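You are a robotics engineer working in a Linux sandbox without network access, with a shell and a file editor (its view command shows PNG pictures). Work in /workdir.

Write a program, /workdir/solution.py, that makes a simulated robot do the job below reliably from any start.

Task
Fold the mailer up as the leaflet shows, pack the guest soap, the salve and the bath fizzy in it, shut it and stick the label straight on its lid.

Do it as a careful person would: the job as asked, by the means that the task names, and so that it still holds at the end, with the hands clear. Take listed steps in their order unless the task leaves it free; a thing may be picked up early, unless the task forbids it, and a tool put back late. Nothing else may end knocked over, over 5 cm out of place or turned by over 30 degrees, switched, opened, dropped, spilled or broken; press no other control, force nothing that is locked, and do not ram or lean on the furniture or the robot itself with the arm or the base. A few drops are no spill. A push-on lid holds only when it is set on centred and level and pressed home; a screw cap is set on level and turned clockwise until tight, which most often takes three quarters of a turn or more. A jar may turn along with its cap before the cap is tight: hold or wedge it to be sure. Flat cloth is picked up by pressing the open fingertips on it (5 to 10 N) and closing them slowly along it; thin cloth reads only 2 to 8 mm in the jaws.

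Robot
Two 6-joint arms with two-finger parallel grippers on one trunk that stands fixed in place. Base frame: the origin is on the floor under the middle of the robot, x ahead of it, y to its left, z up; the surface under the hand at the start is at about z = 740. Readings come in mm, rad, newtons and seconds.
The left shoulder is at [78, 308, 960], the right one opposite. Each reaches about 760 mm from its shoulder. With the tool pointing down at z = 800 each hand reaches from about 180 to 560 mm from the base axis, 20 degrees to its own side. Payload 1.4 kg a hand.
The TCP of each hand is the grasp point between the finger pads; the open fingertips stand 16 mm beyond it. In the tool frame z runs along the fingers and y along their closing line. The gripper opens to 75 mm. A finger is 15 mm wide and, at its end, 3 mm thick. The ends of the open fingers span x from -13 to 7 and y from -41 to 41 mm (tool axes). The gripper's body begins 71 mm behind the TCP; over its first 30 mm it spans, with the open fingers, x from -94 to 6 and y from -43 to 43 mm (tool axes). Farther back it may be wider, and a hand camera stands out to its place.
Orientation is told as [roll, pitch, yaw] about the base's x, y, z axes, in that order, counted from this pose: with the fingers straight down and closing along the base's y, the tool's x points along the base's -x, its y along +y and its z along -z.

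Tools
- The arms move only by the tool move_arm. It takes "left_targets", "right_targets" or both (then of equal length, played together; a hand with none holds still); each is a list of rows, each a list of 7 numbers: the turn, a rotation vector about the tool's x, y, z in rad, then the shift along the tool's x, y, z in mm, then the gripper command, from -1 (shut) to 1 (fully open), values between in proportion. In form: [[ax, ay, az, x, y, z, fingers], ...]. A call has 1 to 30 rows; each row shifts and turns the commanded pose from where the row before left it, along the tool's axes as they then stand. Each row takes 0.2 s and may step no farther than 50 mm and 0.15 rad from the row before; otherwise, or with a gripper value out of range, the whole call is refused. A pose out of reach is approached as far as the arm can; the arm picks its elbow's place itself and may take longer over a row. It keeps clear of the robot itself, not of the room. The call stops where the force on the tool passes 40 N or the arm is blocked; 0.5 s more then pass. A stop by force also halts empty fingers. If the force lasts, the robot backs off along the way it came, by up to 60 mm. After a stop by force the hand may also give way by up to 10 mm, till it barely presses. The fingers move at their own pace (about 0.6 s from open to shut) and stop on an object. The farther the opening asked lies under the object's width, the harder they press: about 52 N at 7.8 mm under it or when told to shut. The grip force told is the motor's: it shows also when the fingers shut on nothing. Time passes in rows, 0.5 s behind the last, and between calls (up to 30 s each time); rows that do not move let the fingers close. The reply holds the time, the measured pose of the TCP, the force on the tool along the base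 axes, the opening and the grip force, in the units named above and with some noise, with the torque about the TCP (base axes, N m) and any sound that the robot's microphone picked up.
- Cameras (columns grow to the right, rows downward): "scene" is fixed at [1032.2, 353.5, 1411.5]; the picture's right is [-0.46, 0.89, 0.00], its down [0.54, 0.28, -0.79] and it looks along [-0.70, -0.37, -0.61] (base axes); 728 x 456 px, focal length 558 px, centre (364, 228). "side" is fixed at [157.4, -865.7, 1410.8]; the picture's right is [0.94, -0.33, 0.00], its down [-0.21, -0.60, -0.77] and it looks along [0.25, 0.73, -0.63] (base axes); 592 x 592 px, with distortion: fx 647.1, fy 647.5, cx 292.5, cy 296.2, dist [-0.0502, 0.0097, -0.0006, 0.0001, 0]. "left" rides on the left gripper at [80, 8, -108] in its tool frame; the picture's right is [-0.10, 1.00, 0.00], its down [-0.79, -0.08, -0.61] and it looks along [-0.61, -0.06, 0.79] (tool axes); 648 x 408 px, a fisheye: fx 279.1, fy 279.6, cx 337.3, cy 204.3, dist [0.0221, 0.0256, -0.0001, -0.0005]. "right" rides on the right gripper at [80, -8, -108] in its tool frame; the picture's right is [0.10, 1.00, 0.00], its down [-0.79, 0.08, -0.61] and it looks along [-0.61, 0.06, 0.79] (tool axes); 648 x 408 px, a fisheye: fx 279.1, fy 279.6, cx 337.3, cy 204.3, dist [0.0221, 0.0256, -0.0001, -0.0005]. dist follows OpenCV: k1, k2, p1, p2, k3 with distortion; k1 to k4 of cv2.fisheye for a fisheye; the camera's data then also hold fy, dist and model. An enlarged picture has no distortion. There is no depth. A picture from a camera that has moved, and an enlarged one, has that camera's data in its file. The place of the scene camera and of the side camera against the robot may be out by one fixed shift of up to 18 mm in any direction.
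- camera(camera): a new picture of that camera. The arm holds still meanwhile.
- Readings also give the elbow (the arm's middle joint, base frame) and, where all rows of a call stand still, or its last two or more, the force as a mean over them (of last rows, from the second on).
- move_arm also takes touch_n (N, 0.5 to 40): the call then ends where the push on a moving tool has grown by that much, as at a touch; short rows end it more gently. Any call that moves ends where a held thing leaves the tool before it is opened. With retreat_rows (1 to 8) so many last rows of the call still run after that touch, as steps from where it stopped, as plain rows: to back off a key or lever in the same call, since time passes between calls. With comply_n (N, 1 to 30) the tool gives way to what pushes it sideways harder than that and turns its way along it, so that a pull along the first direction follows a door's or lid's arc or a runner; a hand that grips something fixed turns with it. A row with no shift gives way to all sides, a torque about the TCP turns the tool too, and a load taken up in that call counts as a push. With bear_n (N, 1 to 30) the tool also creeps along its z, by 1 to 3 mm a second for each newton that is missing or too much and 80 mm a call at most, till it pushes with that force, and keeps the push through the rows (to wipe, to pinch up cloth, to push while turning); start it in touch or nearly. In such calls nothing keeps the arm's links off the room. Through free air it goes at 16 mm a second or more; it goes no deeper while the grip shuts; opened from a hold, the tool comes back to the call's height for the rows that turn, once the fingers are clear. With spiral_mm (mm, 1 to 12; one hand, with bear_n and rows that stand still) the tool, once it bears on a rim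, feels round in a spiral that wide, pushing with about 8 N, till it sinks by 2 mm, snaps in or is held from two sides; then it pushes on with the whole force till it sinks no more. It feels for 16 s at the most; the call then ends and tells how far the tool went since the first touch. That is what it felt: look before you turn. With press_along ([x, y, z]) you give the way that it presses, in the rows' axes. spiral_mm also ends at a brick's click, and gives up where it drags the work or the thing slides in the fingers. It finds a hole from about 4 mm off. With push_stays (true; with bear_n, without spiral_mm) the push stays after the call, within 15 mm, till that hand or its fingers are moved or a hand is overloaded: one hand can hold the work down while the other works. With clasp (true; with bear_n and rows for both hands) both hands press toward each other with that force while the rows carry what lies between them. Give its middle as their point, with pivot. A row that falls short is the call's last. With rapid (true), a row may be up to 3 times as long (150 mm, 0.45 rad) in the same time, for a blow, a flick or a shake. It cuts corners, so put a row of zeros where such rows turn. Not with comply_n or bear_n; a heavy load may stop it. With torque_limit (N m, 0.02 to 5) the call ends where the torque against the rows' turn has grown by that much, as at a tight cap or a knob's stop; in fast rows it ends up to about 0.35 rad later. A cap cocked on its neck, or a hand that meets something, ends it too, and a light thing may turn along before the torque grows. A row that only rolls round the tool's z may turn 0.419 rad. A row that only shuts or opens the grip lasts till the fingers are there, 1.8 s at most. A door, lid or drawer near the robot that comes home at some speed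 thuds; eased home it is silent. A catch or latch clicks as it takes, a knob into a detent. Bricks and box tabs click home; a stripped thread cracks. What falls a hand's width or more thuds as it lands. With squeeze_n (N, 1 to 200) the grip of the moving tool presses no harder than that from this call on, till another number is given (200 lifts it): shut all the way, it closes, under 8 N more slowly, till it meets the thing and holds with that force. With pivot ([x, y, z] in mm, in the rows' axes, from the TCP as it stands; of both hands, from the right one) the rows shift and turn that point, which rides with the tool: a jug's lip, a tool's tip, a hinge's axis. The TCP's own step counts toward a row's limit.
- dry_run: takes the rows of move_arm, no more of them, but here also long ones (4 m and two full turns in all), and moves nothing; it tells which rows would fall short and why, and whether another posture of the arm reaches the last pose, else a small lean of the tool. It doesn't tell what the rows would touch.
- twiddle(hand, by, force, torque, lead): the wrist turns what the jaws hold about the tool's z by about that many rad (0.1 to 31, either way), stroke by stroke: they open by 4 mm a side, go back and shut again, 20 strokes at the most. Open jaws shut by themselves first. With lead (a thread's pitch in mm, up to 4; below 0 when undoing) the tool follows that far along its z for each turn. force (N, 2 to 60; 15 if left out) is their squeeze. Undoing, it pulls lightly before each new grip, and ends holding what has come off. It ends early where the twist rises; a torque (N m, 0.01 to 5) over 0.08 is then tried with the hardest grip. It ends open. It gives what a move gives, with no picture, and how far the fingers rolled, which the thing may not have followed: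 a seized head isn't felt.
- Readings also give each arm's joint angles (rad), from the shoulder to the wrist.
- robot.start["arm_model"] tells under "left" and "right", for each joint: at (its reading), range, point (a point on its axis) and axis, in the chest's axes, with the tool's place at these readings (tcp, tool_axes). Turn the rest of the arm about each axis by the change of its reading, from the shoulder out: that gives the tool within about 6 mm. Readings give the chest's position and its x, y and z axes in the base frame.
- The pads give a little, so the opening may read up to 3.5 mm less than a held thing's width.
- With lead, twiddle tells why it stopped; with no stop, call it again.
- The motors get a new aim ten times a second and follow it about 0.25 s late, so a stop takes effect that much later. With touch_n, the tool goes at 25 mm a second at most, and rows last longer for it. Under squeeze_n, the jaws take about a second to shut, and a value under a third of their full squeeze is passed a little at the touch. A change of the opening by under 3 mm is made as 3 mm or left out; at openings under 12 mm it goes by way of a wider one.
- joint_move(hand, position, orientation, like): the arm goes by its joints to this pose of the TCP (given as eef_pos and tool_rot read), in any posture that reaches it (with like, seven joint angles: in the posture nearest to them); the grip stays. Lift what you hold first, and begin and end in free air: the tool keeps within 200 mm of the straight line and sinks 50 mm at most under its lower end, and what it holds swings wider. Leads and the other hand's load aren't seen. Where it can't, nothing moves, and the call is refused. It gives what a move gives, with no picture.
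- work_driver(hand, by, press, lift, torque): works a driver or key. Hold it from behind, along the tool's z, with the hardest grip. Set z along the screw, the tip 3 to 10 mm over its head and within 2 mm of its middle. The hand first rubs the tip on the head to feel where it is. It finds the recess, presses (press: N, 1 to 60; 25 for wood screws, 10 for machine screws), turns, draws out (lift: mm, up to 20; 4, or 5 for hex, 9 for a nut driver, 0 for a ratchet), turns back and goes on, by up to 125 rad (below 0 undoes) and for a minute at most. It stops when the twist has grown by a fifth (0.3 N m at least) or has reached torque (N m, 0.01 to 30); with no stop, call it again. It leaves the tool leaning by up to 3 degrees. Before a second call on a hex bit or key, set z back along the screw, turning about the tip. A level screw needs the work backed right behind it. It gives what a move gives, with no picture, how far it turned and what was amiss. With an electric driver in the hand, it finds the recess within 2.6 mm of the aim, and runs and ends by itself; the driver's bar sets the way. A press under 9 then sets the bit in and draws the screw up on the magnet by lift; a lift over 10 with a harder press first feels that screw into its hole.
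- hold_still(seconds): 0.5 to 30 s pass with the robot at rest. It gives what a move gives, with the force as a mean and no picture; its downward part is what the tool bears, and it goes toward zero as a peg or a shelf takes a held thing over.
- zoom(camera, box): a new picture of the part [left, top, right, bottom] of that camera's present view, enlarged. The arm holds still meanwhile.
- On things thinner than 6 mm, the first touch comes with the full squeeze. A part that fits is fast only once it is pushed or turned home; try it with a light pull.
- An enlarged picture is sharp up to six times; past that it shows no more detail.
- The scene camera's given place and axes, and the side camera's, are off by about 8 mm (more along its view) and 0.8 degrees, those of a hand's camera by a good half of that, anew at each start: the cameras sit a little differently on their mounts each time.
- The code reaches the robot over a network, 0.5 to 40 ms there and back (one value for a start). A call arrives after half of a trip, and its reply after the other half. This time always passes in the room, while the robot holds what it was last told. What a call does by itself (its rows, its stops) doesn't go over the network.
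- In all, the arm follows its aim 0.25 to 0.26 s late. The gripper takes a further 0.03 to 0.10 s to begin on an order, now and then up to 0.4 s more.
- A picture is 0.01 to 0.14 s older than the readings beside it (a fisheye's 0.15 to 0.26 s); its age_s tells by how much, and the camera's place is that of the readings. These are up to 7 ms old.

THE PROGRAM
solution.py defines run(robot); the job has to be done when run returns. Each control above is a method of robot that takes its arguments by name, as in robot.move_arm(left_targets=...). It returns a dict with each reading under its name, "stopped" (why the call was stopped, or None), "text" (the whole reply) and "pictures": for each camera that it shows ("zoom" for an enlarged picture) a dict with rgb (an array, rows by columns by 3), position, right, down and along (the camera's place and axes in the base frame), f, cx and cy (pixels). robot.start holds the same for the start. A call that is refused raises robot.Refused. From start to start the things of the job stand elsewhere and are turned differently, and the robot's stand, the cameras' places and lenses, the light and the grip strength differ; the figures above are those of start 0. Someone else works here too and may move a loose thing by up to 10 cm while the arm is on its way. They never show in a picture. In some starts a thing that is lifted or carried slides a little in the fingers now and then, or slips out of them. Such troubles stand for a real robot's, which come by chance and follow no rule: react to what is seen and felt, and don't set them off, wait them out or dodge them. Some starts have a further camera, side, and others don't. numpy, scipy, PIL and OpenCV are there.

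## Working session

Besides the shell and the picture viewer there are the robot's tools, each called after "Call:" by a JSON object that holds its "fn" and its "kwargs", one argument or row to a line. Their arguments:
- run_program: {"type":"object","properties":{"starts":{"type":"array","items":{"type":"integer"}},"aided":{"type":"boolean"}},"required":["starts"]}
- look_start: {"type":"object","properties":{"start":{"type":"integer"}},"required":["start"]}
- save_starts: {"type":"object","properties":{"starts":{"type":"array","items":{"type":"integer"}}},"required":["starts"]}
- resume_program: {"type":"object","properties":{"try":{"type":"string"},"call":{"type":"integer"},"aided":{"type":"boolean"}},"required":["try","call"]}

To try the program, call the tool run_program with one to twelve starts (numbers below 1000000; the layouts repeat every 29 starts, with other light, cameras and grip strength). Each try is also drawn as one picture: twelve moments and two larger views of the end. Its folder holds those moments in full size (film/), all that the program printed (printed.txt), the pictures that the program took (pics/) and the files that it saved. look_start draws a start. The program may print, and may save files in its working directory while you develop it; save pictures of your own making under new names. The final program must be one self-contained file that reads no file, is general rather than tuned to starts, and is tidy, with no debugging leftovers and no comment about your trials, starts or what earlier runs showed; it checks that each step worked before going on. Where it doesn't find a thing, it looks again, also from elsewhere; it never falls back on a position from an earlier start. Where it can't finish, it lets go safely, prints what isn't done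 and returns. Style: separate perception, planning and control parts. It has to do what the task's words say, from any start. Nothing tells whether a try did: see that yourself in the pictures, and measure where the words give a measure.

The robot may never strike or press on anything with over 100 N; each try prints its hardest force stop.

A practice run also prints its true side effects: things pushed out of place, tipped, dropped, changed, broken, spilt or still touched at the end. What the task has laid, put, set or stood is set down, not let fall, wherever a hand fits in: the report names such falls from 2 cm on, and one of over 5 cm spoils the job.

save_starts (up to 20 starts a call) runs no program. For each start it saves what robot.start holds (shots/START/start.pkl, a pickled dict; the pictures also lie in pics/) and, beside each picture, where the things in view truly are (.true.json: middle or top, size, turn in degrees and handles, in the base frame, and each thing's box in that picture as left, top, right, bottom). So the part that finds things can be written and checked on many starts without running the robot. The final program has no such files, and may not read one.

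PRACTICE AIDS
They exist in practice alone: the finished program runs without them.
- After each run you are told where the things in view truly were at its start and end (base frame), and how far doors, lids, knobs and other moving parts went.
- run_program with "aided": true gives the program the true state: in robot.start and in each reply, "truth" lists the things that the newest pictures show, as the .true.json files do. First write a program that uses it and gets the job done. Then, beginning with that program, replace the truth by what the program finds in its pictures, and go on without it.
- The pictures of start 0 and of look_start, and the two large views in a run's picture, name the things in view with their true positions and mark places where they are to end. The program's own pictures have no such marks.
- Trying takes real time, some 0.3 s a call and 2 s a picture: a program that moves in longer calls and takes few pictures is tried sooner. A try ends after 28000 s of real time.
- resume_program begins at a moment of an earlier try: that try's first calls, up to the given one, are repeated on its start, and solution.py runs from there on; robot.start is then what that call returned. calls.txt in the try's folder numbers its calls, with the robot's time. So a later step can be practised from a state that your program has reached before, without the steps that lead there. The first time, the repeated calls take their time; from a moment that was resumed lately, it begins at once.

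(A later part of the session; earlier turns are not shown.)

View /workdir/runs/123_start354/film.png

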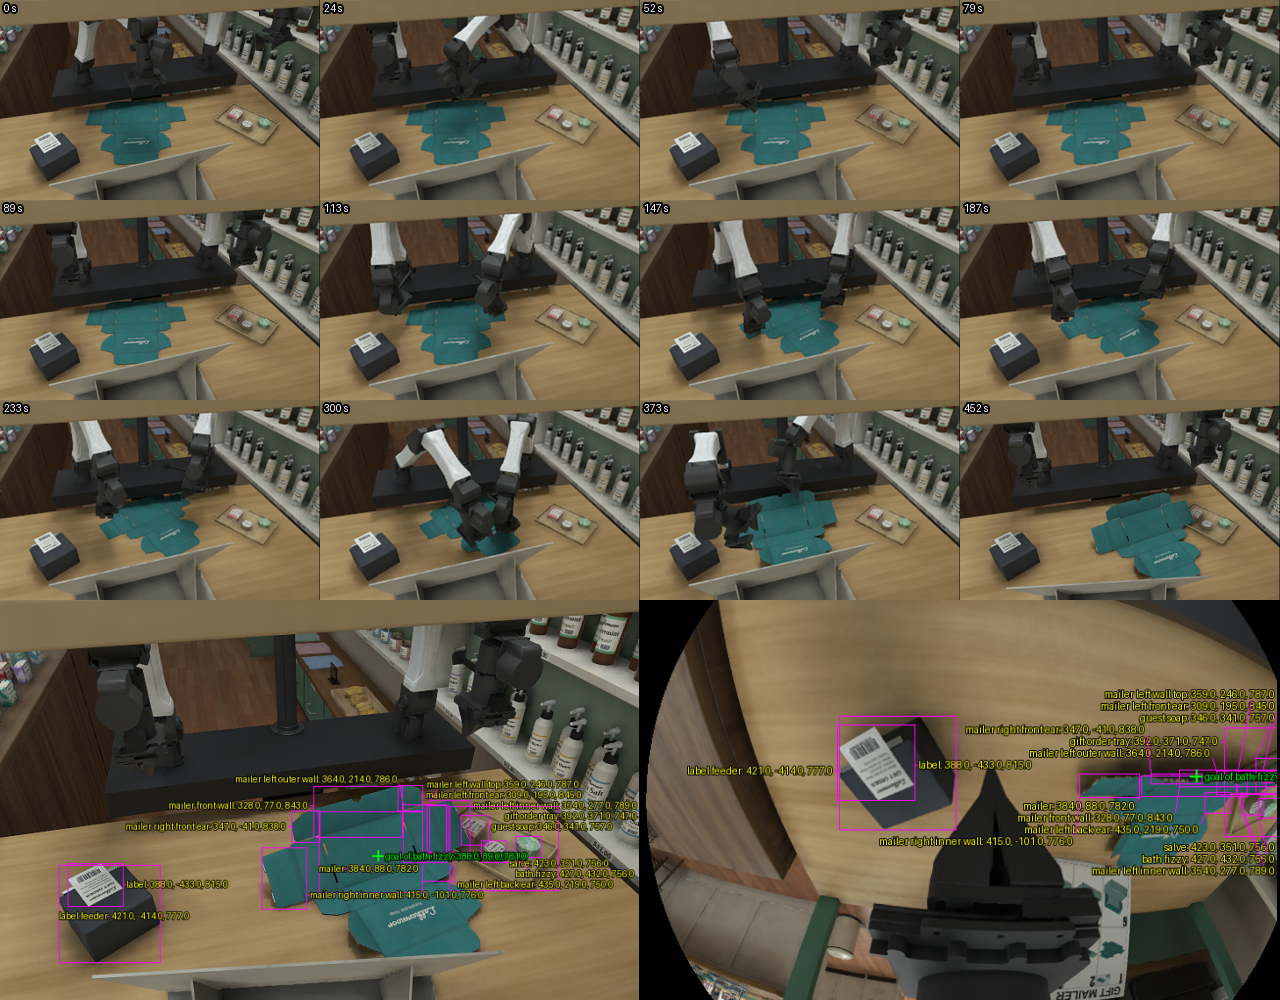

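```bash
cd /workdir && cat tmp/vw.py; grep -n -E "catch_wall|set_back_wall|set_front" runs/121_start267/log.txt | cut -c1-250 | head -30; ls runs/123_start354/pics/*.png | tail -40 | head -12; nproc
```

```text
49:#158 t244 catch_wall R(96,158,76) F(0,-9,1) g1.9 | rf=50 lid=-2 back=39 | off -2,3,-0 z18 tilt13
50:#163   observe catch_wall left 358,-68,-88 moved -3,-1,-0 pitch=13(13) roll=-2 back=39(39) ERR -1.1,-3.5,-1.0  0.8s
51:#164 t249 catch_wall L(-67,-80,22) F(-3,-2,2) g44.2 |  | off 1,3,1 z18 tilt13
52:#165 t251 catch_wall L(-68,-75,38) F(6,2,-0) g6.4 R(104,134,96) F(-0,-0,1) g1.9 | rf=25 front=45 lid=4 back=52 | off -3,2,0 z10 tilt8
54:#167 t255 set_back_wall R(88,118,106) F(2,-11,0) g51.2 | rf=48 lo=2 lid=1 back=46 | off -5,4,2 z11 tilt8
55:#172   observe set_back_wall None 359,-64,-86 moved -5,1,2 pitch=7(8) roll=-2 back=45(46) rf=57(48) ERR -0.0,-3.0,-0.1  1.0s
57:#173 t259 set_back_wall R(101,125,99) F(-1,-6,1) g2.2 | rf=40 back=53 | off 0,4,1 z12 tilt8
58:#175 t264 set_back_wall R(105,7,109) F(4,6,0) g2.2 | rf=-7 front=48 lid=5 | off -2,-4,-2 z9 tilt6
60:#177 t272 set_back_wall R(104,74,120) F(-1,-7,-0) g1.9 | rf=-14 | off -0,-1,-1 z12 tilt7
62:#179 t299 set_back_wall R(137,73,150) F(-2,-4,-2) g50.2 | front=56 rf=1 lid=1 | off -1,-6,-2 z7 tilt6
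63:#184   observe set_back_wall None 351,-63,-88 moved -1,-8,-2 pitch=6(6) roll=-0 back=62(62) rf=0(1)   1.0s
64:#185 t302 set_front_wall L(-68,-46,41) F(-4,-7,2) g2.6 | front=97 back=60 | off -3,6,1 z8 tilt6
66:#187 t310 set_front_wall L(-69,-81,34) F(4,2,-2) g2.6 | front=59 | off -3,-10,-1 z5 tilt4
runs/123_start354/pics/265_zoom.png
runs/123_start354/pics/266_right.png
runs/123_start354/pics/267_left.png
runs/123_start354/pics/268_zoom.png
runs/123_start354/pics/275_zoom.png
runs/123_start354/pics/276_right.png
runs/123_start354/pics/277_left.png
runs/123_start354/pics/278_zoom.png
runs/123_start354/pics/285_zoom.png
runs/123_start354/pics/286_right.png
runs/123_start354/pics/287_left.png
runs/123_start354/pics/288_zoom.png
2cat: tmp/vw.py: No such file or directory
```

```bash
cd /workdir && cat runs/123_start354/pics/276_right.json | head -c 700; cat > tmp/d24.py <<'E'
import lib,pickle,io,json,time,cv2,numpy as np
from lib import *
np.set_printoptions(suppress=True,precision=1,linewidth=170)
class Up(pickle.Unpickler):
    def persistent_load(s,n): return getattr(lib,n)
def load(p): return Up(io.BytesIO(pickle.load(open(p,'rb'))['blob'])).load()
job=load('runs/121_start267/ck_raise_walls.pkl')
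print('misread',job.room.misread,'gauge',place_of(job.gauge))
def view(n):
    d=json.load(open(f'runs/123_start354/pics/{n}.json')); d['rgb']=cv2.imread(f'runs/123_start354/pics/{n}.png')[:,:,::-1]; return View(d)
if __name__=='__main__':
  A=dict.fromkeys(CREASES,0.0); box=on_table(358,-68,-88)
  for names,a,free in ((('265_zoom','268_zoom'),{'pitch':13,'roll':-2,'back':39,'right flap':50},('pitch','roll','back','right flap')),(('275_zoom','278_zoom'),{'pitch':8,'roll':0,'back':47,'right flap':40,'front':45},('pitch','roll','back','right flap','front'))):
    fit=MailerFit({c:view(n) for c,n in zip(('scene','side'),names)},box,A|a,free); fit.cover(wide=True); fit.sharpen()
    box,ang=fit.state(fit.x); print(place_of(box),{k:round(ang[k]) for k in free},fit.fits())
  for d in [(0,0,0),(10,0,0),(20,0,0),(30,0,0),(0,-15,0),(0,15,0),(0,0,5),(0,0,-5),(-15,0,0)]:
    t=time.time()
    try: r=plan_second_heave(job.room,'right',on_table(*np.add((359,-64,-86),d)),49)
    except Failure as e: r='FAIL'
    print(d,r,round(time.time()-t,1))
  for first in (44,40,36,32,28):
    t=time.time()
    try: r=plan_second_heave(job.room,'right',on_table(359,-64,-86),first)
    except Failure as e: r='FAIL'
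    print(first,r,round(time.time()-t,1))
E
timeout 200 ./py tmp/d24.py
```

```text
{"position": [453.1, -304.5, 900.2], "right": [-0.7998, 0.3422, 0.4933], "down": [0.5463, 0.0742, 0.8343], "along": [0.2489, 0.9367, -0.2462], "f": 279.1, "cx": 337.3, "cy": 204.3, "fy": 279.6, "dist": [0.0221, 0.0256, -0.0001, -0.0005], "model": "fisheye", "age_s": 0.205}misread {'left': array([-1. ,  1.6,  3.3]), 'right': array([ 0.4, -1.1,  1.1])} gauge [ 0.6 -1.4  0. ]
[346.8 -96.9 -87.3] {'pitch': 15, 'roll': -1, 'back': 38, 'right flap': 50} True
[347.  -92.6 -86. ] {'pitch': 10, 'roll': -1, 'back': 42, 'right flap': 37, 'front': 46} True
(0, 0, 0) ((49, 40, 42), (116, -7, 42), (84, -13, 42)) 0.3
(10, 0, 0) ((49, 40, 38), (116, -7, 38), (88, -13, 38)) 0.5
(20, 0, 0) ((49, 40, 34), (116, -7, 34), (88, -13, 34)) 4.0
(30, 0, 0) ((49, 40, 34), (116, -7, 34), (88, -13, 34)) 4.0
(0, -15, 0) ((49, 40, 42), (116, -7, 42), (84, -13, 42)) 0.3
(0, 15, 0) ((49, 40, 38), (116, -7, 38), (84, -13, 38)) 0.3
(0, 0, 5) ((49, 40, 38), (116, -7, 38), (88, -13, 38)) 3.8
(0, 0, -5) ((49, 32, 38), (116, -7, 38), (80, -13, 38)) 0.2
(-15, 0, 0) ((49, 40, 46), (116, -7, 46), (80, -13, 46)) 0.2
44 ((44, 40, 34), (116, -7, 34), (84, -13, 34)) 3.9
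40 FAIL 7.5
36 FAIL 7.5
32 FAIL 7.4
28 FAIL 7.6
```

```bash
cd /workdir && grep -n -E "raise Failure|require\(" src/*.py | cut -c1-190; grep -h "observe set_back_wall" runs/1[12]*_start*/log.txt | grep -v -E "rf=-?[0-9]\(" | sed -E 's/.*pitch=([-0-9]+).* back=([-0-9]+).* rf=([-0-9]+)\(([-0-9]+).*/\1 \2 \3 \4/' | awk '{printf "%d(%d) ", $2-$1+11, $4}'; ls runs/*/ck_fold_right_ears.pkl | wc -l
```

```text
src/00_head.py:41:    raise Failure(trouble)
src/00_head.py:44:def require(condition, trouble):
src/00_head.py:46:        raise Failure(trouble)
src/45_folds.py:175:    raise Failure("the back wall can't be bent over here")
src/46_goods.py:41:    require(merit > -70, f"the {name} is out of reach")
src/55_worker.py:51:            require(self.room.free(hand, arm_balls(hand, joint_angles(hand, goal))) > -25, "an arm has no room for its work")
src/60_job.py:57:        raise Failure("can't find the " + " and the ".join(name for name in names if name not in found))
src/60_job.py:85:        require(room_for(self.room, "flat", self.box).min() > 0, "the flat mailer can't be brought within reach")
src/60_job.py:121:            require(self.holds("right"), "the lid's flap was missed")
src/60_job.py:139:        require(self.holds("left", 5, 4), "the front wall was missed")
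src/60_job.py:154:            require(self.holds("right"), "the lid's flap was missed")
src/60_job.py:186:        require(self.walls_stand(), "the front and back walls don't stay up")
src/60_job.py:193:        require(self.holds("left"), "the front wall was missed")
src/60_job.py:252:        require(self.holds("left"), "the left ears were missed")
src/60_job.py:264:        require(self.holds(hand), f"the {hand} wing was missed")
src/60_job.py:277:        require(min(self.angles["front"], self.angles["back"]) > 76 and self.rig.gap(OTHER[hand]) > 1,
src/60_job.py:339:        require(self.holds(hand, DOUBLE_WALL, 3), f"the box's {hand} side was missed")
src/60_job.py:445:        require(self.holds(OTHER[hand]), "the tuck was missed")
src/60_job.py:460:        require(self.holds(hand), f"the {hand} flap was missed")
src/60_job.py:479:        require(self.holds("right"), "the tuck was missed")
src/60_job.py:496:            raise Failure("the finger has slipped off the tuck")
src/60_job.py:501:            raise Failure("a flap is in the tuck's way")
src/60_job.py:513:            raise Failure("the flaps don't go into the box")
src/60_job.py:538:            require(self.angles["lid"] > TUCKED_LID, "the tuck has sprung out of the box")
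src/60_job.py:561:        require(space > -12, "there is no room to handle the label")
src/60_job.py:614:        require(seen is not None and (np.abs(place_of(inverse(self.box @ LABEL_SPOT) @ seen)) < (20, 10, 6)).all(),
44(59) 53(18) 53(44) 48(50) 45(53) 47(50) 54(30) 54(34) 54(34) 55(32) 51(42) 44(58) 46(58) 67(9) 43(62) 51(50) 52(40) 54(35) 54(44) 50(40) 53(30) 52(39) 53(45) 53(40) 49(45) 51(36) 51(36) 51(36) 49(46) 44(55) 55(33) 50(48) 47(47) 51(48) 49(49) 54(36) 49(45) 55(32) 51(40) 47(44) 51(48) 48(54) 53(40) 47(50) 55(33) 52(35) 51(44) 46(53) 52(35) 51(40) 46(53) 50(55) 55(32) 50(51) 55(35) 52(42) 50(43) 49(53) 47(51) 49(49) 54(38) 53(31) 53(46) 53(30) 45(54) 42(63) 55(39) 52(47) 54(27) 53(33) 45(52) 51(46) 49(48) 55(31) 48(48) 55(32) 45(54) 48(50) 54(39) 49(41) 52(39) 53(35) 51(44) 54(33) 51(44) 55(32) 47(50) 52(38) 53(35) 48(45) 49(48) 50(41) 43(59) 48(50) 52(46) 52(43) 49(46) 45(57) 48(42) 46(55) 56(31) 52(35) 49(46) 67(21) 58(29) 48(48) 55(30) 55(31) 54(35) 52(46) 224
```

```bash
cd /workdir && cat > tmp/d25.py <<'E'
from d24 import *
import glob,re
def plan(room,hand,box,first,gain):
    flaps=np.array([24,32,40])+gain*max(0,48-first)
    for least, wall, last, slant, flap in itertools.product((10, 0,-10), range(116, 90, -4), range(76, 89, 4), range(22, 51, 4), flaps):
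        start, bent, slack = (first, flap, slant), (wall, -7, slant), (last, -13, slant)
        stroke = for_hand(hand, leave_flap(slack) + swing_lid(bent, slack) + swing_lid(start, bent))
        if all(room.margin(hand, box @ step.pose) > least for step in stroke):
            return least,int(flap),slant,wall,last
job=load('runs/121_start267/ck_raise_walls.pkl'); box=on_table(352,-80,-86)
for first in (56,48,44,40,36,32,28):
    print(first,[[round(job.room.margin('right',box@holding_flap(first,f,s).pose)) for f in (24,32,40,48,56,64)] for s in (26,34,42)])
E
timeout 200 ./py tmp/d25.py
```

```text
misread {'left': array([-1. ,  1.6,  3.3]), 'right': array([ 0.4, -1.1,  1.1])} gauge [ 0.6 -1.4  0. ]
56 [[17, 36, 56, 78, 99, 117], [33, 49, 68, 88, 96, 103], [22, 42, 59, 71, 80, 85]]
48 [[14, 33, 54, 68, 77, 85], [0, 18, 36, 53, 63, 70], [-35, 1, 16, 30, 42, 52]]
44 [[-4, 17, 37, 53, 61, 69], [-19, -1, 16, 31, 45, 54], [-58, -31, -4, 9, 20, 30]]
40 [[0, -2, 17, 34, 46, 53], [-49, -7, -4, 11, 24, 34], [-81, -55, -32, -7, -1, 8]]
36 [[-35, -20, -2, 14, 28, 38], [-71, -40, -9, -10, 2, 13], [-103, -77, -56, -39, -27, -18]]
32 [[-56, -20, -21, -6, 7, 19], [-92, -62, -38, -20, -18, -9], [-124, -100, -79, -63, -50, -43]]
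28 [[-76, -42, -18, -25, -13, -3], [-113, -84, -61, -42, -30, -25], [-145, -121, -101, -85, -74, -66]]
```

```bash
cd /workdir && cat > tmp/e.py <<'E'
from rep import *
rep('src/45_folds.py','''    for least, wall, last, slant, flap in itertools.product((10, 0), range(116, 90, -4), range(76, 89, 4),
                                                            range(22, 51, 4), (24, 32, 40)):
''','''    flaps = np.add((24, 32, 40), 2 * max(0, 48 - first))   # a low lid is taken more steeply, to keep off the table
    for least, wall, last, slant, flap in itertools.product((10, 0, -12), range(116, 90, -4), range(76, 89, 4),
                                                            range(22, 51, 4), flaps):
''')
rep('src/60_job.py','''self.box, min(slope + 11, 56))
            regrip = regrip_flap(start)
            self.go("right", [regrip[0].but(back=45 * (attempt > 0)), *regrip])
            require(self.holds("right"), "the lid's flap was missed")
''','''self.box, np.clip(slope + 11, 38, 56))
            regrip = regrip_flap(start)
            self.go("right", [regrip[0].but(back=45 * (attempt > 0)), *regrip])
            if not self.holds("right"):
                self.go("right", [regrip[0], regrip[0], regrip[0].but(back=45)])
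                continue
''')
E
PYTHONPATH=. python tmp/e.py; cat > tmp/d25.py <<'E'
from d24 import *
import glob,sys
F=sorted(glob.glob('runs/1[12]*_start*/ck_fold_right_ears.pkl'))[::-1]; seen=set()
for f in F:
    n=int(f.split('start')[1].split('/')[0])
    if n%29 in seen: continue
    seen.add(n%29)
    if n%29%2!=int(sys.argv[1]): continue
    job=load(f); out=[]
    if not hasattr(job.room,'misread'): job.room.misread={h:np.zeros(3) for h in HANDS}
    for first in (38,43):
        try:
            s,b,k=plan_second_heave(job.room,'right',job.box,first)
            m=min(job.room.margin('right',job.box@w.pose) for w in leave_flap(k)+swing_lid(b,k)+swing_lid(s,b)); out.append((first,int(s[1]),s[2],b[0],k[0],round(m)))
        except Failure: out.append('FAIL')
    print(n%29,place_of(job.box).round(),out,flush=True)
E
(timeout 150 ./py tmp/d25.py 0 > tmp/o0 2>&1 &) ; sleep 1; timeout 150 ./py tmp/d25.py 1 > tmp/o1 2>&1; sleep 5; cat tmp/o0 tmp/o1
```

```text
misread {'left': array([-1. ,  1.6,  3.3]), 'right': array([ 0.4, -1.1,  1.1])} gauge [ 0.6 -1.4  0. ]
4 [358. -97. -95.] [(38, 44, 38, 116, 80, 13), (43, 34, 38, 116, 80, 13)]
2 [ 361. -174. -101.] [(38, 60, 46, 116, 80, 11), (43, 42, 46, 116, 80, 11)]
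0 [ 367. -144. -100.] [(38, 52, 42, 116, 80, 12), (43, 34, 42, 116, 80, 12)]
28 [366. -34. -93.] [(38, 44, 38, 116, 76, 10), (43, 34, 38, 116, 76, 10)]
10 [ 407.  -17. -105.] [(38, 44, 34, 116, 76, 13), (43, 34, 34, 116, 76, 13)]
26 [ 367. -131.  -99.] [(38, 52, 42, 116, 80, 14), (43, 34, 42, 116, 80, 13)]
8 [ 351. -103. -113.] [(38, 44, 38, 116, 76, 17), (43, 34, 38, 116, 76, 17)]
6 [347. -66. -89.] [(38, 60, 38, 116, 84, 17), (43, 50, 42, 116, 80, 12)]
20 [367. -54. -94.] [(38, 44, 30, 116, 80, 12), (43, 50, 46, 116, 76, 12)]
18 [ 375.  -48. -101.] [(38, 44, 34, 116, 76, 16), (43, 34, 34, 116, 76, 16)]
16 [366. -49. -98.] [(38, 44, 26, 116, 76, 12), (43, 34, 26, 116, 76, 12)]
14 [ 367. -105.  -97.] [(38, 44, 38, 116, 80, 11), (43, 34, 38, 116, 80, 11)]
12 [367. -16. -94.] [(38, 44, 38, 116, 76, 12), (43, 34, 38, 116, 76, 12)]
24 [367. -56. -94.] [(38, 44, 30, 116, 80, 12), (43, 50, 46, 116, 76, 12)]
22 [ 373. -118.  -99.] [(38, 44, 38, 116, 80, 13), (43, 34, 38, 116, 80, 13)]
misread {'left': array([-1. ,  1.6,  3.3]), 'right': array([ 0.4, -1.1,  1.1])} gauge [ 0.6 -1.4  0. ]
17 [366. -74. -94.] [(38, 44, 34, 116, 80, 11), (43, 34, 34, 116, 80, 11)]
9 [355. -42. -93.] [(38, 44, 38, 116, 76, 11), (43, 34, 38, 116, 76, 11)]
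7 [ 367.  -62. -102.] [(38, 44, 22, 116, 76, 15), (43, 34, 22, 116, 76, 15)]
5 [366. -66. -97.] [(38, 44, 34, 116, 76, 10), (43, 34, 34, 116, 76, 10)]
1 [367. -66. -99.] [(38, 44, 30, 116, 76, 13), (43, 34, 30, 116, 76, 13)]
25 [ 360.  -75. -102.] [(38, 44, 26, 116, 76, 17), (43, 34, 26, 116, 76, 17)]
3 [ 369.  -59. -101.] [(38, 44, 26, 116, 76, 17), (43, 34, 26, 116, 76, 17)]
11 [366. -49. -93.] [(38, 44, 34, 116, 80, 15), (43, 34, 34, 116, 80, 15)]
23 [363. -34. -93.] [(38, 52, 42, 116, 76, 11), (43, 34, 42, 116, 76, 12)]
21 [ 340. -123. -119.] [(38, 44, 42, 116, 76, 11), (43, 34, 42, 116, 76, 11)]
13 [366. -41. -99.] [(38, 44, 22, 116, 76, 11), (43, 34, 22, 116, 76, 11)]
27 [ 370. -139. -100.] [(38, 44, 42, 116, 80, 10), (43, 34, 42, 116, 80, 14)]
19 [383. -91. -99.] [(38, 44, 34, 116, 80, 14), (43, 50, 46, 116, 76, 11)]
15 [ 365. -141. -101.] [(38, 44, 38, 116, 80, 10), (43, 34, 38, 116, 80, 10)]
```

```bash
cd /workdir && python build.py && python tmp/unused.py && diff tmp/solution_123.py solution.py; cp solution.py tmp/solution_124.py; df -h /workdir | tail -1
```

```text
def run
undefined {'refusal'} longest 130 lines 2700 blank runs 0
1265,1266c1265,1267
<     for least, wall, last, slant, flap in itertools.product((10, 0), range(116, 90, -4), range(76, 89, 4),
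<                                                             range(22, 51, 4), (24, 32, 40)):
---
>     flaps = np.add((24, 32, 40), 2 * max(0, 48 - first))   # a low lid is taken more steeply, to keep off the table
>     for least, wall, last, slant, flap in itertools.product((10, 0, -12), range(116, 90, -4), range(76, 89, 4),
>                                                             range(22, 51, 4), flaps):
2206c2207
<             start, bent, slack = plan_second_heave(self.room, "right", self.box, min(slope + 11, 56))
---
>             start, bent, slack = plan_second_heave(self.room, "right", self.box, np.clip(slope + 11, 38, 56))
2209c2210,2212
<             require(self.holds("right"), "the lid's flap was missed")
---
>             if not self.holds("right"):
>                 self.go("right", [regrip[0], regrip[0], regrip[0].but(back=45)])
>                 continue
/dev/vda        252G   15G   67G  18% /
```

Call:
{"fn": "run_program", "kwargs": {
  "starts": [354,370,371,372,373,374,375,376,377,378,379,383],
  "aided": false
}}

```text
start 354: the program ran to its end; ended at 1098 s after 747 calls; force stops 0; side effects: none; picture: runs/124_start354/film.png
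truly, at the start (base frame, mm): mailer middle [226.0, -90.0, 741.0], turned -100.0 degrees; guest soap middle [347.0, 340.0, 757.0], turned 126.0 degrees; mailer inside top [230.0, -91.0, 743.0], turned -100.0 degrees; salve middle [423.0, 350.0, 756.0], turned 118.0 degrees; bath fizzy middle [427.0, 431.0, 756.0], turned -57.0 degrees; label middle [388.0, -433.0, 815.0], turned -60.0 degrees; body wash bottle middle [218.0, 668.0, 1155.0], turned -3.0 degrees; mailer back wall middle [311.0, -105.0, 741.0], turned to -0.0 degrees (shut 90.0, open 0.0); mailer lid middle [393.0, -119.0, 741.0], turned to -0.0 degrees (shut 90.0, open 0.0); mailer left back ear middle [330.0, 13.0, 741.0], turned to 0.0 degrees (shut 90.0, open 0.0); mailer left lid wing middle [413.0, -13.0, 741.0], turned to 0.0 degrees (shut 90.0, open 0.0); body wash bottle middle [335.0, 672.0, 1155.0], turned 0.0 degrees; body wash bottle middle [99.0, 667.0, 1155.0], turned 3.0 degrees; mailer left outer wall middle [248.0, 35.0, 741.0], turned to -0.0 degrees (shut 90.0, open 0.0); body wash bottle middle [276.0, 713.0, 1155.0], turned 7.0 degrees; body wash bottle middle [159.0, 713.0, 1155.0], turned -1.0 degrees
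truly, at the end (base frame, mm): mailer middle [398.0, 5.0, 741.0], turned -83.0 degrees; label middle [401.0, -12.0, 799.0], turned -83.0 degrees; label feeder middle [421.0, -414.0, 777.0], turned -60.0 degrees; gift order tray middle [393.0, 370.0, 747.0], turned 123.0 degrees; mailer left wall top middle [386.0, 100.0, 800.0], turned to 80.2 degrees (shut 90.0, open 0.0); mailer right wall top middle [410.0, -89.0, 800.0], turned to 80.3 degrees (shut 90.0, open 0.0); mailer left outer wall middle [385.0, 103.0, 771.0], turned to 89.6 degrees (shut 90.0, open 0.0); mailer right front ear middle [378.0, -93.0, 769.0], turned to 89.5 degrees (shut 90.0, open 0.0); mailer left inner wall middle [386.0, 96.0, 772.0], turned to 99.0 degrees (shut 90.0, open 0.0); mailer left lid wing middle [387.0, 92.0, 776.0], turned to 89.0 degrees (shut 90.0, open 0.0); mailer right outer wall middle [410.0, -92.0, 771.0], turned to 89.6 degrees (shut 90.0, open 0.0); mailer right inner wall middle [409.0, -85.0, 772.0], turned to 98.9 degrees (shut 90.0, open 0.0); mailer right lid wing middle [409.0, -80.0, 776.0], turned to 91.3 degrees (shut 90.0, open 0.0); mailer lid middle [398.0, 6.0, 797.0], turned to 91.3 degrees (shut 90.0, open 0.0); mailer front wall middle [341.0, -2.0, 770.0], turned to 89.4 degrees (shut 90.0, open 0.0); mailer tuck flap middle [344.0, -1.0, 769.0], turned to 88.2 degrees (shut 90.0, open 0.0)
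truly, parts that move: mailer back wall turns from 90 (shut) to 0 (open) degrees: -0 at the start, -0 to 91.3 on the way, 91.1 at the end; mailer lid turns from 90 (shut) to 0 (open) degrees: -0 at the start, -1.7 to 91.4 on the way, 91.3 at the end; mailer left back ear turns from 90 (shut) to 0 (open) degrees: 0 at the start, -1.2 to 127.1 on the way, 89.5 at the end; mailer left lid wing turns from 90 (shut) to 0 (open) degrees: 0 at the start, 0 to 157.9 on the way, 89 at the end; mailer left outer wall turns from 90 (shut) to 0 (open) degrees: -0 at the start, -4.2 to 89.9 on the way, 89.6 at the end; mailer right back ear turns from 90 (shut) to 0 (open) degrees: 0 at the start, 0 to 132.5 on the way, 89.5 at the end; mailer right inner wall turns from 90 (shut) to 0 (open) degrees: 0 at the start, -0.8 to 109.3 on the way, 98.9 at the end; mailer right wall top turns from 90 (shut) to 0 (open) degrees: 0 at the start, -1.4 to 99.1 on the way, 80.3 at the end
Done.

start 370: the program ran to its end; ended at 938 s after 616 calls; force stops 0; side effects: none; picture: runs/124_start370/film.png
truly, at the start (base frame, mm): mailer middle [371.0, -163.0, 741.0], turned -90.0 degrees; guest soap middle [388.0, 293.0, 757.0], turned 50.0 degrees; mailer inside top [375.0, -163.0, 743.0], turned -90.0 degrees; salve middle [417.0, 221.0, 756.0], turned 42.0 degrees; bath fizzy middle [496.0, 237.0, 756.0], turned -133.0 degrees; label middle [454.0, -401.0, 815.0], turned -117.0 degrees; body wash bottle middle [318.0, 618.0, 1155.0], turned -3.0 degrees; mailer front wall middle [286.0, -162.0, 741.0], turned to 0.0 degrees (shut 90.0, open 0.0); body wash bottle middle [199.0, 617.0, 1155.0], turned 3.0 degrees; mailer right outer wall middle [371.0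, -290.0, 741.0], turned to -0.0 degrees (shut 90.0, open 0.0); mailer right front ear middle [287.0, -282.0, 741.0], turned to -0.0 degrees (shut 90.0, open 0.0); mailer back wall middle [457.0, -163.0, 741.0], turned to -0.0 degrees (shut 90.0, open 0.0); mailer right wall top middle [371.0, -322.0, 741.0], turned to 0.0 degrees (shut 90.0, open 0.0); body lotion bottle middle [317.0, 614.0, 842.0], turned 1.0 degrees; body wash bottle middle [259.0, 663.0, 1155.0], turned -1.0 degrees; mailer right back ear middle [455.0, -283.0, 741.0], turned to 0.0 degrees (shut 90.0, open 0.0)
truly, at the end (base frame, mm): mailer middle [383.0, -7.0, 741.0], turned -90.0 degrees; label middle [382.0, -28.0, 799.0], turned -90.0 degrees; gift order tray middle [429.0, 255.0, 747.0], turned 47.0 degrees; mailer right wall top middle [383.0, -102.0, 800.0], turned to 80.5 degrees (shut 90.0, open 0.0); mailer right front ear middle [351.0, -102.0, 770.0], turned to 89.5 degrees (shut 90.0, open 0.0); mailer right outer wall middle [383.0, -106.0, 771.0], turned to 89.6 degrees (shut 90.0, open 0.0); mailer left wall top middle [383.0, 88.0, 800.0], turned to 80.5 degrees (shut 90.0, open 0.0); label feeder middle [488.0, -418.0, 777.0], turned -117.0 degrees; mailer right inner wall middle [383.0, -99.0, 772.0], turned to 98.7 degrees (shut 90.0, open 0.0); mailer right lid wing middle [383.0, -94.0, 776.0], turned to 91.3 degrees (shut 90.0, open 0.0); mailer left front ear middle [351.0, 88.0, 770.0], turned to 89.5 degrees (shut 90.0, open 0.0); mailer left outer wall middle [383.0, 91.0, 771.0], turned to 89.6 degrees (shut 90.0, open 0.0); mailer left inner wall middle [383.0, 84.0, 772.0], turned to 98.7 degrees (shut 90.0, open 0.0); mailer left lid wing middle [383.0, 80.0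, 776.0], turned to 89.0 degrees (shut 90.0, open 0.0); body lotion bottle middle [317.0, 614.0, 842.0], turned 1.0 degrees; body wash bottle middle [318.0, 618.0, 1155.0], turned -3.0 degrees
truly, parts that move: mailer front wall turns from 90 (shut) to 0 (open) degrees: 0 at the start, 0 to 95.8 on the way, 89.2 at the end; mailer right outer wall turns from 90 (shut) to 0 (open) degrees: -0 at the start, -6.4 to 90.4 on the way, 89.6 at the end; mailer right front ear turns from 90 (shut) to 0 (open) degrees: -0 at the start, -0 to 158.2 on the way, 89.5 at the end; mailer back wall turns from 90 (shut) to 0 (open) degrees: -0 at the start, -0 to 91.3 on the way, 91.3 at the end; mailer right wall top turns from 90 (shut) to 0 (open) degrees: 0 at the start, -2 to 98.1 on the way, 80.5 at the end; mailer right back ear turns from 90 (shut) to 0 (open) degrees: 0 at the start, -0.1 to 136.6 on the way, 89.5 at the end; mailer right inner wall turns from 90 (shut) to 0 (open) degrees: 0 at the start, -1.4 to 108.6 on the way, 98.7 at the end; mailer right lid wing turns from 90 (shut) to 0 (open) degrees: 0 at the start, -13.1 to 163.8 on the way, 91.3 at the end
Done.

start 371: the program ran to its end; ended at 953 s after 636 calls; force stops 0; side effects: none; picture: runs/124_start371/film.png
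truly, at the start (base frame, mm): mailer middle [333.0, -32.0, 741.0], turned -76.0 degrees; guest soap middle [529.0, 332.0, 757.0], turned 48.0 degrees; mailer inside top [337.0, -31.0, 743.0], turned -76.0 degrees; salve middle [555.0, 259.0, 756.0], turned 40.0 degrees; bath fizzy middle [635.0, 271.0, 756.0], turned -135.0 degrees; label middle [389.0, -414.0, 815.0], turned -85.0 degrees; body lotion bottle middle [199.0, 616.0, 842.0], turned 0.0 degrees; body lotion bottle middle [317.0, 614.0, 842.0], turned 1.0 degrees; body lotion bottle middle [260.0, 656.0, 842.0], turned 7.0 degrees; body wash bottle middle [199.0, 617.0, 1155.0], turned 3.0 degrees; body wash bottle middle [318.0, 618.0, 1155.0], turned -3.0 degrees; body lotion bottle middle [82.0, 611.0, 842.0], turned 1.0 degrees; mailer right outer wall middle [364.0, -155.0, 741.0], turned to -0.0 degrees (shut 90.0, open 0.0); mailer right front ear middle [281.0, -168.0, 741.0], turned to -0.0 degrees (shut 90.0, open 0.0); mailer front wall middle [251.0, -53.0, 741.0], turned to 0.0 degrees (shut 90.0, open 0.0); body lotion bottle middle [377.0, 656.0, 842.0], turned 4.0 degrees
truly, at the end (base frame, mm): mailer middle [375.0, -9.0, 741.0], turned -92.0 degrees; label middle [368.0, -30.0, 799.0], turned -91.0 degrees; label feeder middle [427.0, -411.0, 777.0], turned -85.0 degrees; mailer right wall top middle [373.0, -104.0, 800.0], turned to 82.2 degrees (shut 90.0, open 0.0); mailer left wall top middle [378.0, 86.0, 800.0], turned to 81.0 degrees (shut 90.0, open 0.0); mailer right outer wall middle [373.0, -107.0, 771.0], turned to 89.6 degrees (shut 90.0, open 0.0); mailer right inner wall middle [373.0, -100.0, 772.0], turned to 97.0 degrees (shut 90.0, open 0.0); mailer right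 lid wing middle [373.0, -96.0, 776.0], turned to 90.4 degrees (shut 90.0, open 0.0); mailer left outer wall middle [378.0, 89.0, 771.0], turned to 89.6 degrees (shut 90.0, open 0.0); mailer right back ear middle [404.0, -105.0, 769.0], turned to 89.5 degrees (shut 90.0, open 0.0); mailer left inner wall middle [378.0, 82.0, 772.0], turned to 98.2 degrees (shut 90.0, open 0.0); mailer left lid wing middle [378.0, 78.0, 776.0], turned to 90.0 degrees (shut 90.0, open 0.0); mailer left back ear middle [409.0, 85.0, 769.0], turned to 89.5 degrees (shut 90.0, open 0.0); body lotion bottle middle [317.0, 614.0, 842.0], turned 1.0 degrees; body lotion bottle middle [199.0, 616.0, 842.0], turned 0.0 degrees; gift order tray middle [568.0, 292.0, 747.0], turned 45.0 degrees
truly, parts that move: mailer right outer wall turns from 90 (shut) to 0 (open) degrees: -0 at the start, -7.2 to 90.4 on the way, 89.6 at the end; mailer right front ear turns from 90 (shut) to 0 (open) degrees: -0 at the start, -0 to 159.5 on the way, 89.5 at the end; mailer front wall turns from 90 (shut) to 0 (open) degrees: 0 at the start, 0 to 96.2 on the way, 89.1 at the end; mailer right inner wall turns from 90 (shut) to 0 (open) degrees: 0 at the start, -1.7 to 110.4 on the way, 97 at the end; mailer right wall top turns from 90 (shut) to 0 (open) degrees: 0 at the start, -2.4 to 99 on the way, 82.2 at the end; mailer left inner wall turns from 90 (shut) to 0 (open) degrees: 0 at the start, -1.5 to 109.4 on the way, 98.2 at the end; mailer left wall top turns from 90 (shut) to 0 (open) degrees: 0 at the start, -2.1 to 99.2 on the way, 81 at the end; mailer left outer wall turns from 90 (shut) to 0 (open) degrees: -0 at the start, -6.7 to 90.4 on the way, 89.6 at the end
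Done.

start 372: the program ran to its end; ended at 1049 s after 712 calls; force stops 0; side effects: none; picture: runs/124_start372/film.png
truly, at the start (base frame, mm): mailer middle [323.0, -138.0, 741.0], turned -111.0 degrees; guest soap middle [468.0, 243.0, 757.0], turned -169.0 degrees; mailer inside top [327.0, -139.0, 743.0], turned -111.0 degrees; salve middle [492.0, 317.0, 756.0], turned -177.0 degrees; bath fizzy middle [420.0, 354.0, 756.0], turned 8.0 degrees; label middle [377.0, -437.0, 815.0], turned -71.0 degrees; mailer front wall middle [244.0, -107.0, 741.0], turned to 0.0 degrees (shut 90.0, open 0.0); mailer back wall middle [403.0, -169.0, 741.0], turned to -0.0 degrees (shut 90.0, open 0.0); mailer left inner wall middle [392.0, 41.0, 741.0], turned to 0.0 degrees (shut 90.0, open 0.0); mailer left outer wall middle [369.0, -19.0, 741.0], turned to -0.0 degrees (shut 90.0, open 0.0); mailer left front ear middle [287.0, 4.0, 741.0], turned to -0.0 degrees (shut 90.0, open 0.0); mailer right outer wall middle [278.0, -257.0, 741.0], turned to -0.0 degrees (shut 90.0, open 0.0); mailer right front ear middle [202.0, -220.0, 741.0], turned to -0.0 degrees (shut 90.0, open 0.0); mailer left wall top middle [380.0, 11.0, 741.0], turned to 0.0 degrees (shut 90.0, open 0.0); mailer left back ear middle [445.0, -56.0, 741.0], turned to 0.0 degrees (shut 90.0, open 0.0); mailer right back ear middle [359.0, -280.0, 741.0], turned to 0.0 degrees (shut 90.0, open 0.0)
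truly, at the end (base frame, mm): mailer middle [399.0, -1.0, 741.0], turned -85.0 degrees; label middle [400.0, -21.0, 799.0], turned -84.0 degrees; label feeder middle [413.0, -425.0, 777.0], turned -71.0 degrees; gift order tray middle [461.0, 297.0, 747.0], turned -172.0 degrees; mailer left wall top middle [390.0, 94.0, 800.0], turned to 80.6 degrees (shut 90.0, open 0.0); mailer right wall top middle [408.0, -95.0, 800.0], turned to 82.2 degrees (shut 90.0, open 0.0); mailer left front ear middle [358.0, 91.0, 769.0], turned to 89.5 degrees (shut 90.0, open 0.0); mailer right front ear middle [376.0, -98.0, 769.0], turned to 89.5 degrees (shut 90.0, open 0.0); mailer left outer wall middle [390.0, 98.0, 771.0], turned to 89.6 degrees (shut 90.0, open 0.0); mailer left inner wall middle [390.0, 90.0, 772.0], turned to 98.6 degrees (shut 90.0, open 0.0); mailer left lid wing middle [391.0, 86.0, 776.0], turned to 90.1 degrees (shut 90.0, open 0.0); mailer right outer wall middle [408.0, -99.0, 771.0], turned to 89.6 degrees (shut 90.0, open 0.0); mailer right inner wall middle [407.0, -92.0, 772.0], turned to 97.0 degrees (shut 90.0, open 0.0); mailer right lid wing middle [407.0, -88.0, 776.0], turned to 89.0 degrees (shut 90.0, open 0.0); body lotion bottle middle [267.0, 614.0, 842.0], turned 1.0 degrees; body wash bottle middle [268.0, 618.0, 1155.0], turned -3.0 degrees
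truly, parts that move: mailer front wall turns from 90 (shut) to 0 (open) degrees: 0 at the start, 0 to 95.2 on the way, 89.3 at the end; mailer back wall turns from 90 (shut) to 0 (open) degrees: -0 at the start, -0 to 91.3 on the way, 91.1 at the end; mailer left inner wall turns from 90 (shut) to 0 (open) degrees: 0 at the start, -0.9 to 108.4 on the way, 98.6 at the end; mailer left outer wall turns from 90 (shut) to 0 (open) degrees: -0 at the start, -3.7 to 90.4 on the way, 89.6 at the end; mailer left front ear turns from 90 (shut) to 0 (open) degrees: -0 at the start, -0 to 142.8 on the way, 89.5 at the end; mailer right outer wall turns from 90 (shut) to 0 (open) degrees: -0 at the start, -5.5 to 90.4 on the way, 89.6 at the end; mailer right front ear turns from 90 (shut) to 0 (open) degrees: -0 at the start, -0 to 155.3 on the way, 89.5 at the end; mailer left wall top turns from 90 (shut) to 0 (open) degrees: 0 at the start, -1.3 to 99.2 on the way, 80.6 at the end
Done.

start 373: the program ran to its end; ended at 943 s after 636 calls; force stops 0; side effects: none; picture: runs/124_start373/film.png
truly, at the start (base frame, mm): mailer middle [202.0, -131.0, 741.0], turned -95.0 degrees; guest soap middle [456.0, 316.0, 757.0], turned -14.0 degrees; mailer inside top [206.0, -132.0, 743.0], turned -95.0 degrees; salve middle [404.0, 258.0, 756.0], turned -22.0 degrees; bath fizzy middle [453.0, 194.0, 756.0], turned 163.0 degrees; label middle [303.0, -533.0, 815.0], turned -111.0 degrees; mailer lid middle [371.0, -147.0, 741.0], turned to -0.0 degrees (shut 90.0, open 0.0); mailer right lid wing middle [362.0, -255.0, 741.0], turned to 0.0 degrees (shut 90.0, open 0.0); mailer back wall middle [287.0, -139.0, 741.0], turned to -0.0 degrees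 (shut 90.0, open 0.0); mailer right back ear middle [275.0, -259.0, 741.0], turned to 0.0 degrees (shut 90.0, open 0.0); mailer tuck flap middle [451.0, -155.0, 741.0], turned to -0.0 degrees (shut 90.0, open 0.0); mailer left inner wall middle [220.0, 59.0, 741.0], turned to 0.0 degrees (shut 90.0, open 0.0); mailer left back ear middle [297.0, -20.0, 741.0], turned to 0.0 degrees (shut 90.0, open 0.0); mailer left wall top middle [217.0, 28.0, 741.0], turned to 0.0 degrees (shut 90.0, open 0.0); mailer left lid wing middle [382.0, -40.0, 741.0], turned to 0.0 degrees (shut 90.0, open 0.0); mailer left outer wall middle [214.0, -4.0, 741.0], turned to -0.0 degrees (shut 90.0, open 0.0)
truly, at the end (base frame, mm): mailer middle [381.0, 3.0, 741.0], turned -93.0 degrees; label middle [379.0, -20.0, 799.0], turned -93.0 degrees; gift order tray middle [440.0, 263.0, 747.0], turned -17.0 degrees; mailer right wall top middle [376.0, -92.0, 800.0], turned to 82.8 degrees (shut 90.0, open 0.0); body lotion bottle middle [334.0, 561.0, 842.0], turned -2.0 degrees; mailer left wall top middle [386.0, 98.0, 800.0], turned to 81.1 degrees (shut 90.0, open 0.0); mailer right outer wall middle [375.0, -95.0, 771.0], turned to 89.6 degrees (shut 90.0, open 0.0); body lotion bottle middle [217.0, 564.0, 842.0], turned 1.0 degrees; body wash bottle middle [335.0, 572.0, 1155.0], turned 0.0 degrees; mailer right inner wall middle [376.0, -88.0, 772.0], turned to 96.4 degrees (shut 90.0, open 0.0); mailer right lid wing middle [376.0, -84.0, 776.0], turned to 90.4 degrees (shut 90.0, open 0.0); body wash bottle middle [218.0, 568.0, 1155.0], turned -3.0 degrees; mailer left outer wall middle [387.0, 101.0, 771.0], turned to 89.6 degrees (shut 90.0, open 0.0); mailer right back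 ear middle [406.0, -94.0, 769.0], turned to 89.5 degrees (shut 90.0, open 0.0); mailer left inner wall middle [386.0, 94.0, 772.0], turned to 98.1 degrees (shut 90.0, open 0.0); mailer left lid wing middle [386.0, 90.0, 776.0], turned to 89.0 degrees (shut 90.0, open 0.0)
truly, parts that move: mailer lid turns from 90 (shut) to 0 (open) degrees: -0 at the start, -1.6 to 91.1 on the way, 91.1 at the end; mailer right lid wing turns from 90 (shut) to 0 (open) degrees: 0 at the start, -13.4 to 157.4 on the way, 90.4 at the end; mailer back wall turns from 90 (shut) to 0 (open) degrees: -0 at the start, -0 to 91.3 on the way, 91.3 at the end; mailer right back ear turns from 90 (shut) to 0 (open) degrees: 0 at the start, 0 to 139.2 on the way, 89.5 at the end; mailer tuck flap turns from 90 (shut) to 0 (open) degrees: -0 at the start, -0.2 to 142.8 on the way, 88.5 at the end; mailer left inner wall turns from 90 (shut) to 0 (open) degrees: 0 at the start, -0.9 to 110.5 on the way, 98.1 at the end; mailer left back ear turns from 90 (shut) to 0 (open) degrees: 0 at the start, 0 to 128.6 on the way, 89.5 at the end; mailer left wall top turns from 90 (shut) to 0 (open) degrees: 0 at the start, -1.4 to 99.2 on the way, 81.1 at the end
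Done.

start 374: the program ran to its end; ended at 906 s after 622 calls; force stops 0; side effects: none; picture: runs/124_start374/film.png
truly, at the start (base frame, mm): mailer middle [247.0, -178.0, 741.0], turned -87.0 degrees; guest soap middle [479.0, 245.0, 757.0], turned -64.0 degrees; mailer inside top [251.0, -178.0, 743.0], turned -87.0 degrees; salve middle [402.0, 248.0, 756.0], turned -72.0 degrees; bath fizzy middle [384.0, 169.0, 756.0], turned 113.0 degrees; label middle [373.0, -533.0, 815.0], turned -105.0 degrees; mailer back wall middle [332.0, -174.0, 741.0], turned to -0.0 degrees (shut 90.0, open 0.0); mailer left inner wall middle [237.0, 13.0, 741.0], turned to 0.0 degrees (shut 90.0, open 0.0); mailer left wall top middle [239.0, -19.0, 741.0], turned to 0.0 degrees (shut 90.0, open 0.0); mailer left back ear middle [325.0, -54.0, 741.0], turned to 0.0 degrees (shut 90.0, open 0.0); mailer lid middle [416.0, -170.0, 741.0], turned to -0.0 degrees (shut 90.0, open 0.0); mailer left outer wall middle [240.0, -51.0, 741.0], turned to -0.0 degrees (shut 90.0, open 0.0); mailer front wall middle [161.0, -182.0, 741.0], turned to -0.0 degrees (shut 90.0, open 0.0); mailer right back ear middle [336.0, -294.0, 741.0], turned to 0.0 degrees (shut 90.0, open 0.0); mailer right outer wall middle [253.0, -306.0, 741.0], turned to -0.0 degrees (shut 90.0, open 0.0); mailer left lid wing middle [411.0, -62.0, 741.0], turned to 0.0 degrees (shut 90.0, open 0.0)
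truly, at the end (base frame, mm): mailer middle [377.0, -17.0, 741.0], turned -92.0 degrees; label middle [372.0, -36.0, 799.0], turned -93.0 degrees; mailer right wall top middle [373.0, -112.0, 800.0], turned to 81.8 degrees (shut 90.0, open 0.0); gift order tray middle [429.0, 224.0, 747.0], turned -67.0 degrees; mailer right outer wall middle [373.0, -115.0, 771.0], turned to 89.6 degrees (shut 90.0, open 0.0); mailer right inner wall middle [373.0, -108.0, 772.0], turned to 97.4 degrees (shut 90.0, open 0.0); mailer right lid wing middle [374.0, -103.0, 776.0], turned to 91.3 degrees (shut 90.0, open 0.0); body lotion bottle middle [267.0, 564.0, 842.0], turned 1.0 degrees; mailer left wall top middle [381.0, 78.0, 800.0], turned to 80.5 degrees (shut 90.0, open 0.0); mailer right back ear middle [404.0, -113.0, 769.0], turned to 89.5 degrees (shut 90.0, open 0.0); body wash bottle middle [268.0, 568.0, 1155.0], turned -3.0 degrees; body lotion bottle middle [384.0, 561.0, 842.0], turned -2.0 degrees; mailer left outer wall middle [381.0, 82.0, 771.0], turned to 89.6 degrees (shut 90.0, open 0.0); mailer left inner wall middle [381.0, 75.0, 772.0], turned to 98.7 degrees (shut 90.0, open 0.0); mailer left lid wing middle [381.0, 71.0, 776.0], turned to 89.1 degrees (shut 90.0, open 0.0); label feeder middle [409.0, -543.0, 777.0], turned -105.0 degrees
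truly, parts that move: mailer back wall turns from 90 (shut) to 0 (open) degrees: -0 at the start, -0.1 to 91.3 on the way, 91.3 at the end; mailer left inner wall turns from 90 (shut) to 0 (open) degrees: 0 at the start, -0.8 to 108.4 on the way, 98.7 at the end; mailer left wall top turns from 90 (shut) to 0 (open) degrees: 0 at the start, -1.3 to 99.2 on the way, 80.5 at the end; mailer left back ear turns from 90 (shut) to 0 (open) degrees: 0 at the start, 0 to 128.8 on the way, 89.5 at the end; mailer lid turns from 90 (shut) to 0 (open) degrees: -0 at the start, -1.6 to 91.1 on the way, 91.1 at the end; mailer left outer wall turns from 90 (shut) to 0 (open) degrees: -0 at the start, -4.4 to 90.4 on the way, 89.6 at the end; mailer front wall turns from 90 (shut) to 0 (open) degrees: -0 at the start, -0 to 95.4 on the way, 89.1 at the end; mailer right back ear turns from 90 (shut) to 0 (open) degrees: 0 at the start, 0 to 136.7 on the way, 89.5 at the end
Done.

start 375: the program ran to its end; ended at 908 s after 599 calls; force stops 0; side effects: none; picture: runs/124_start375/film.png
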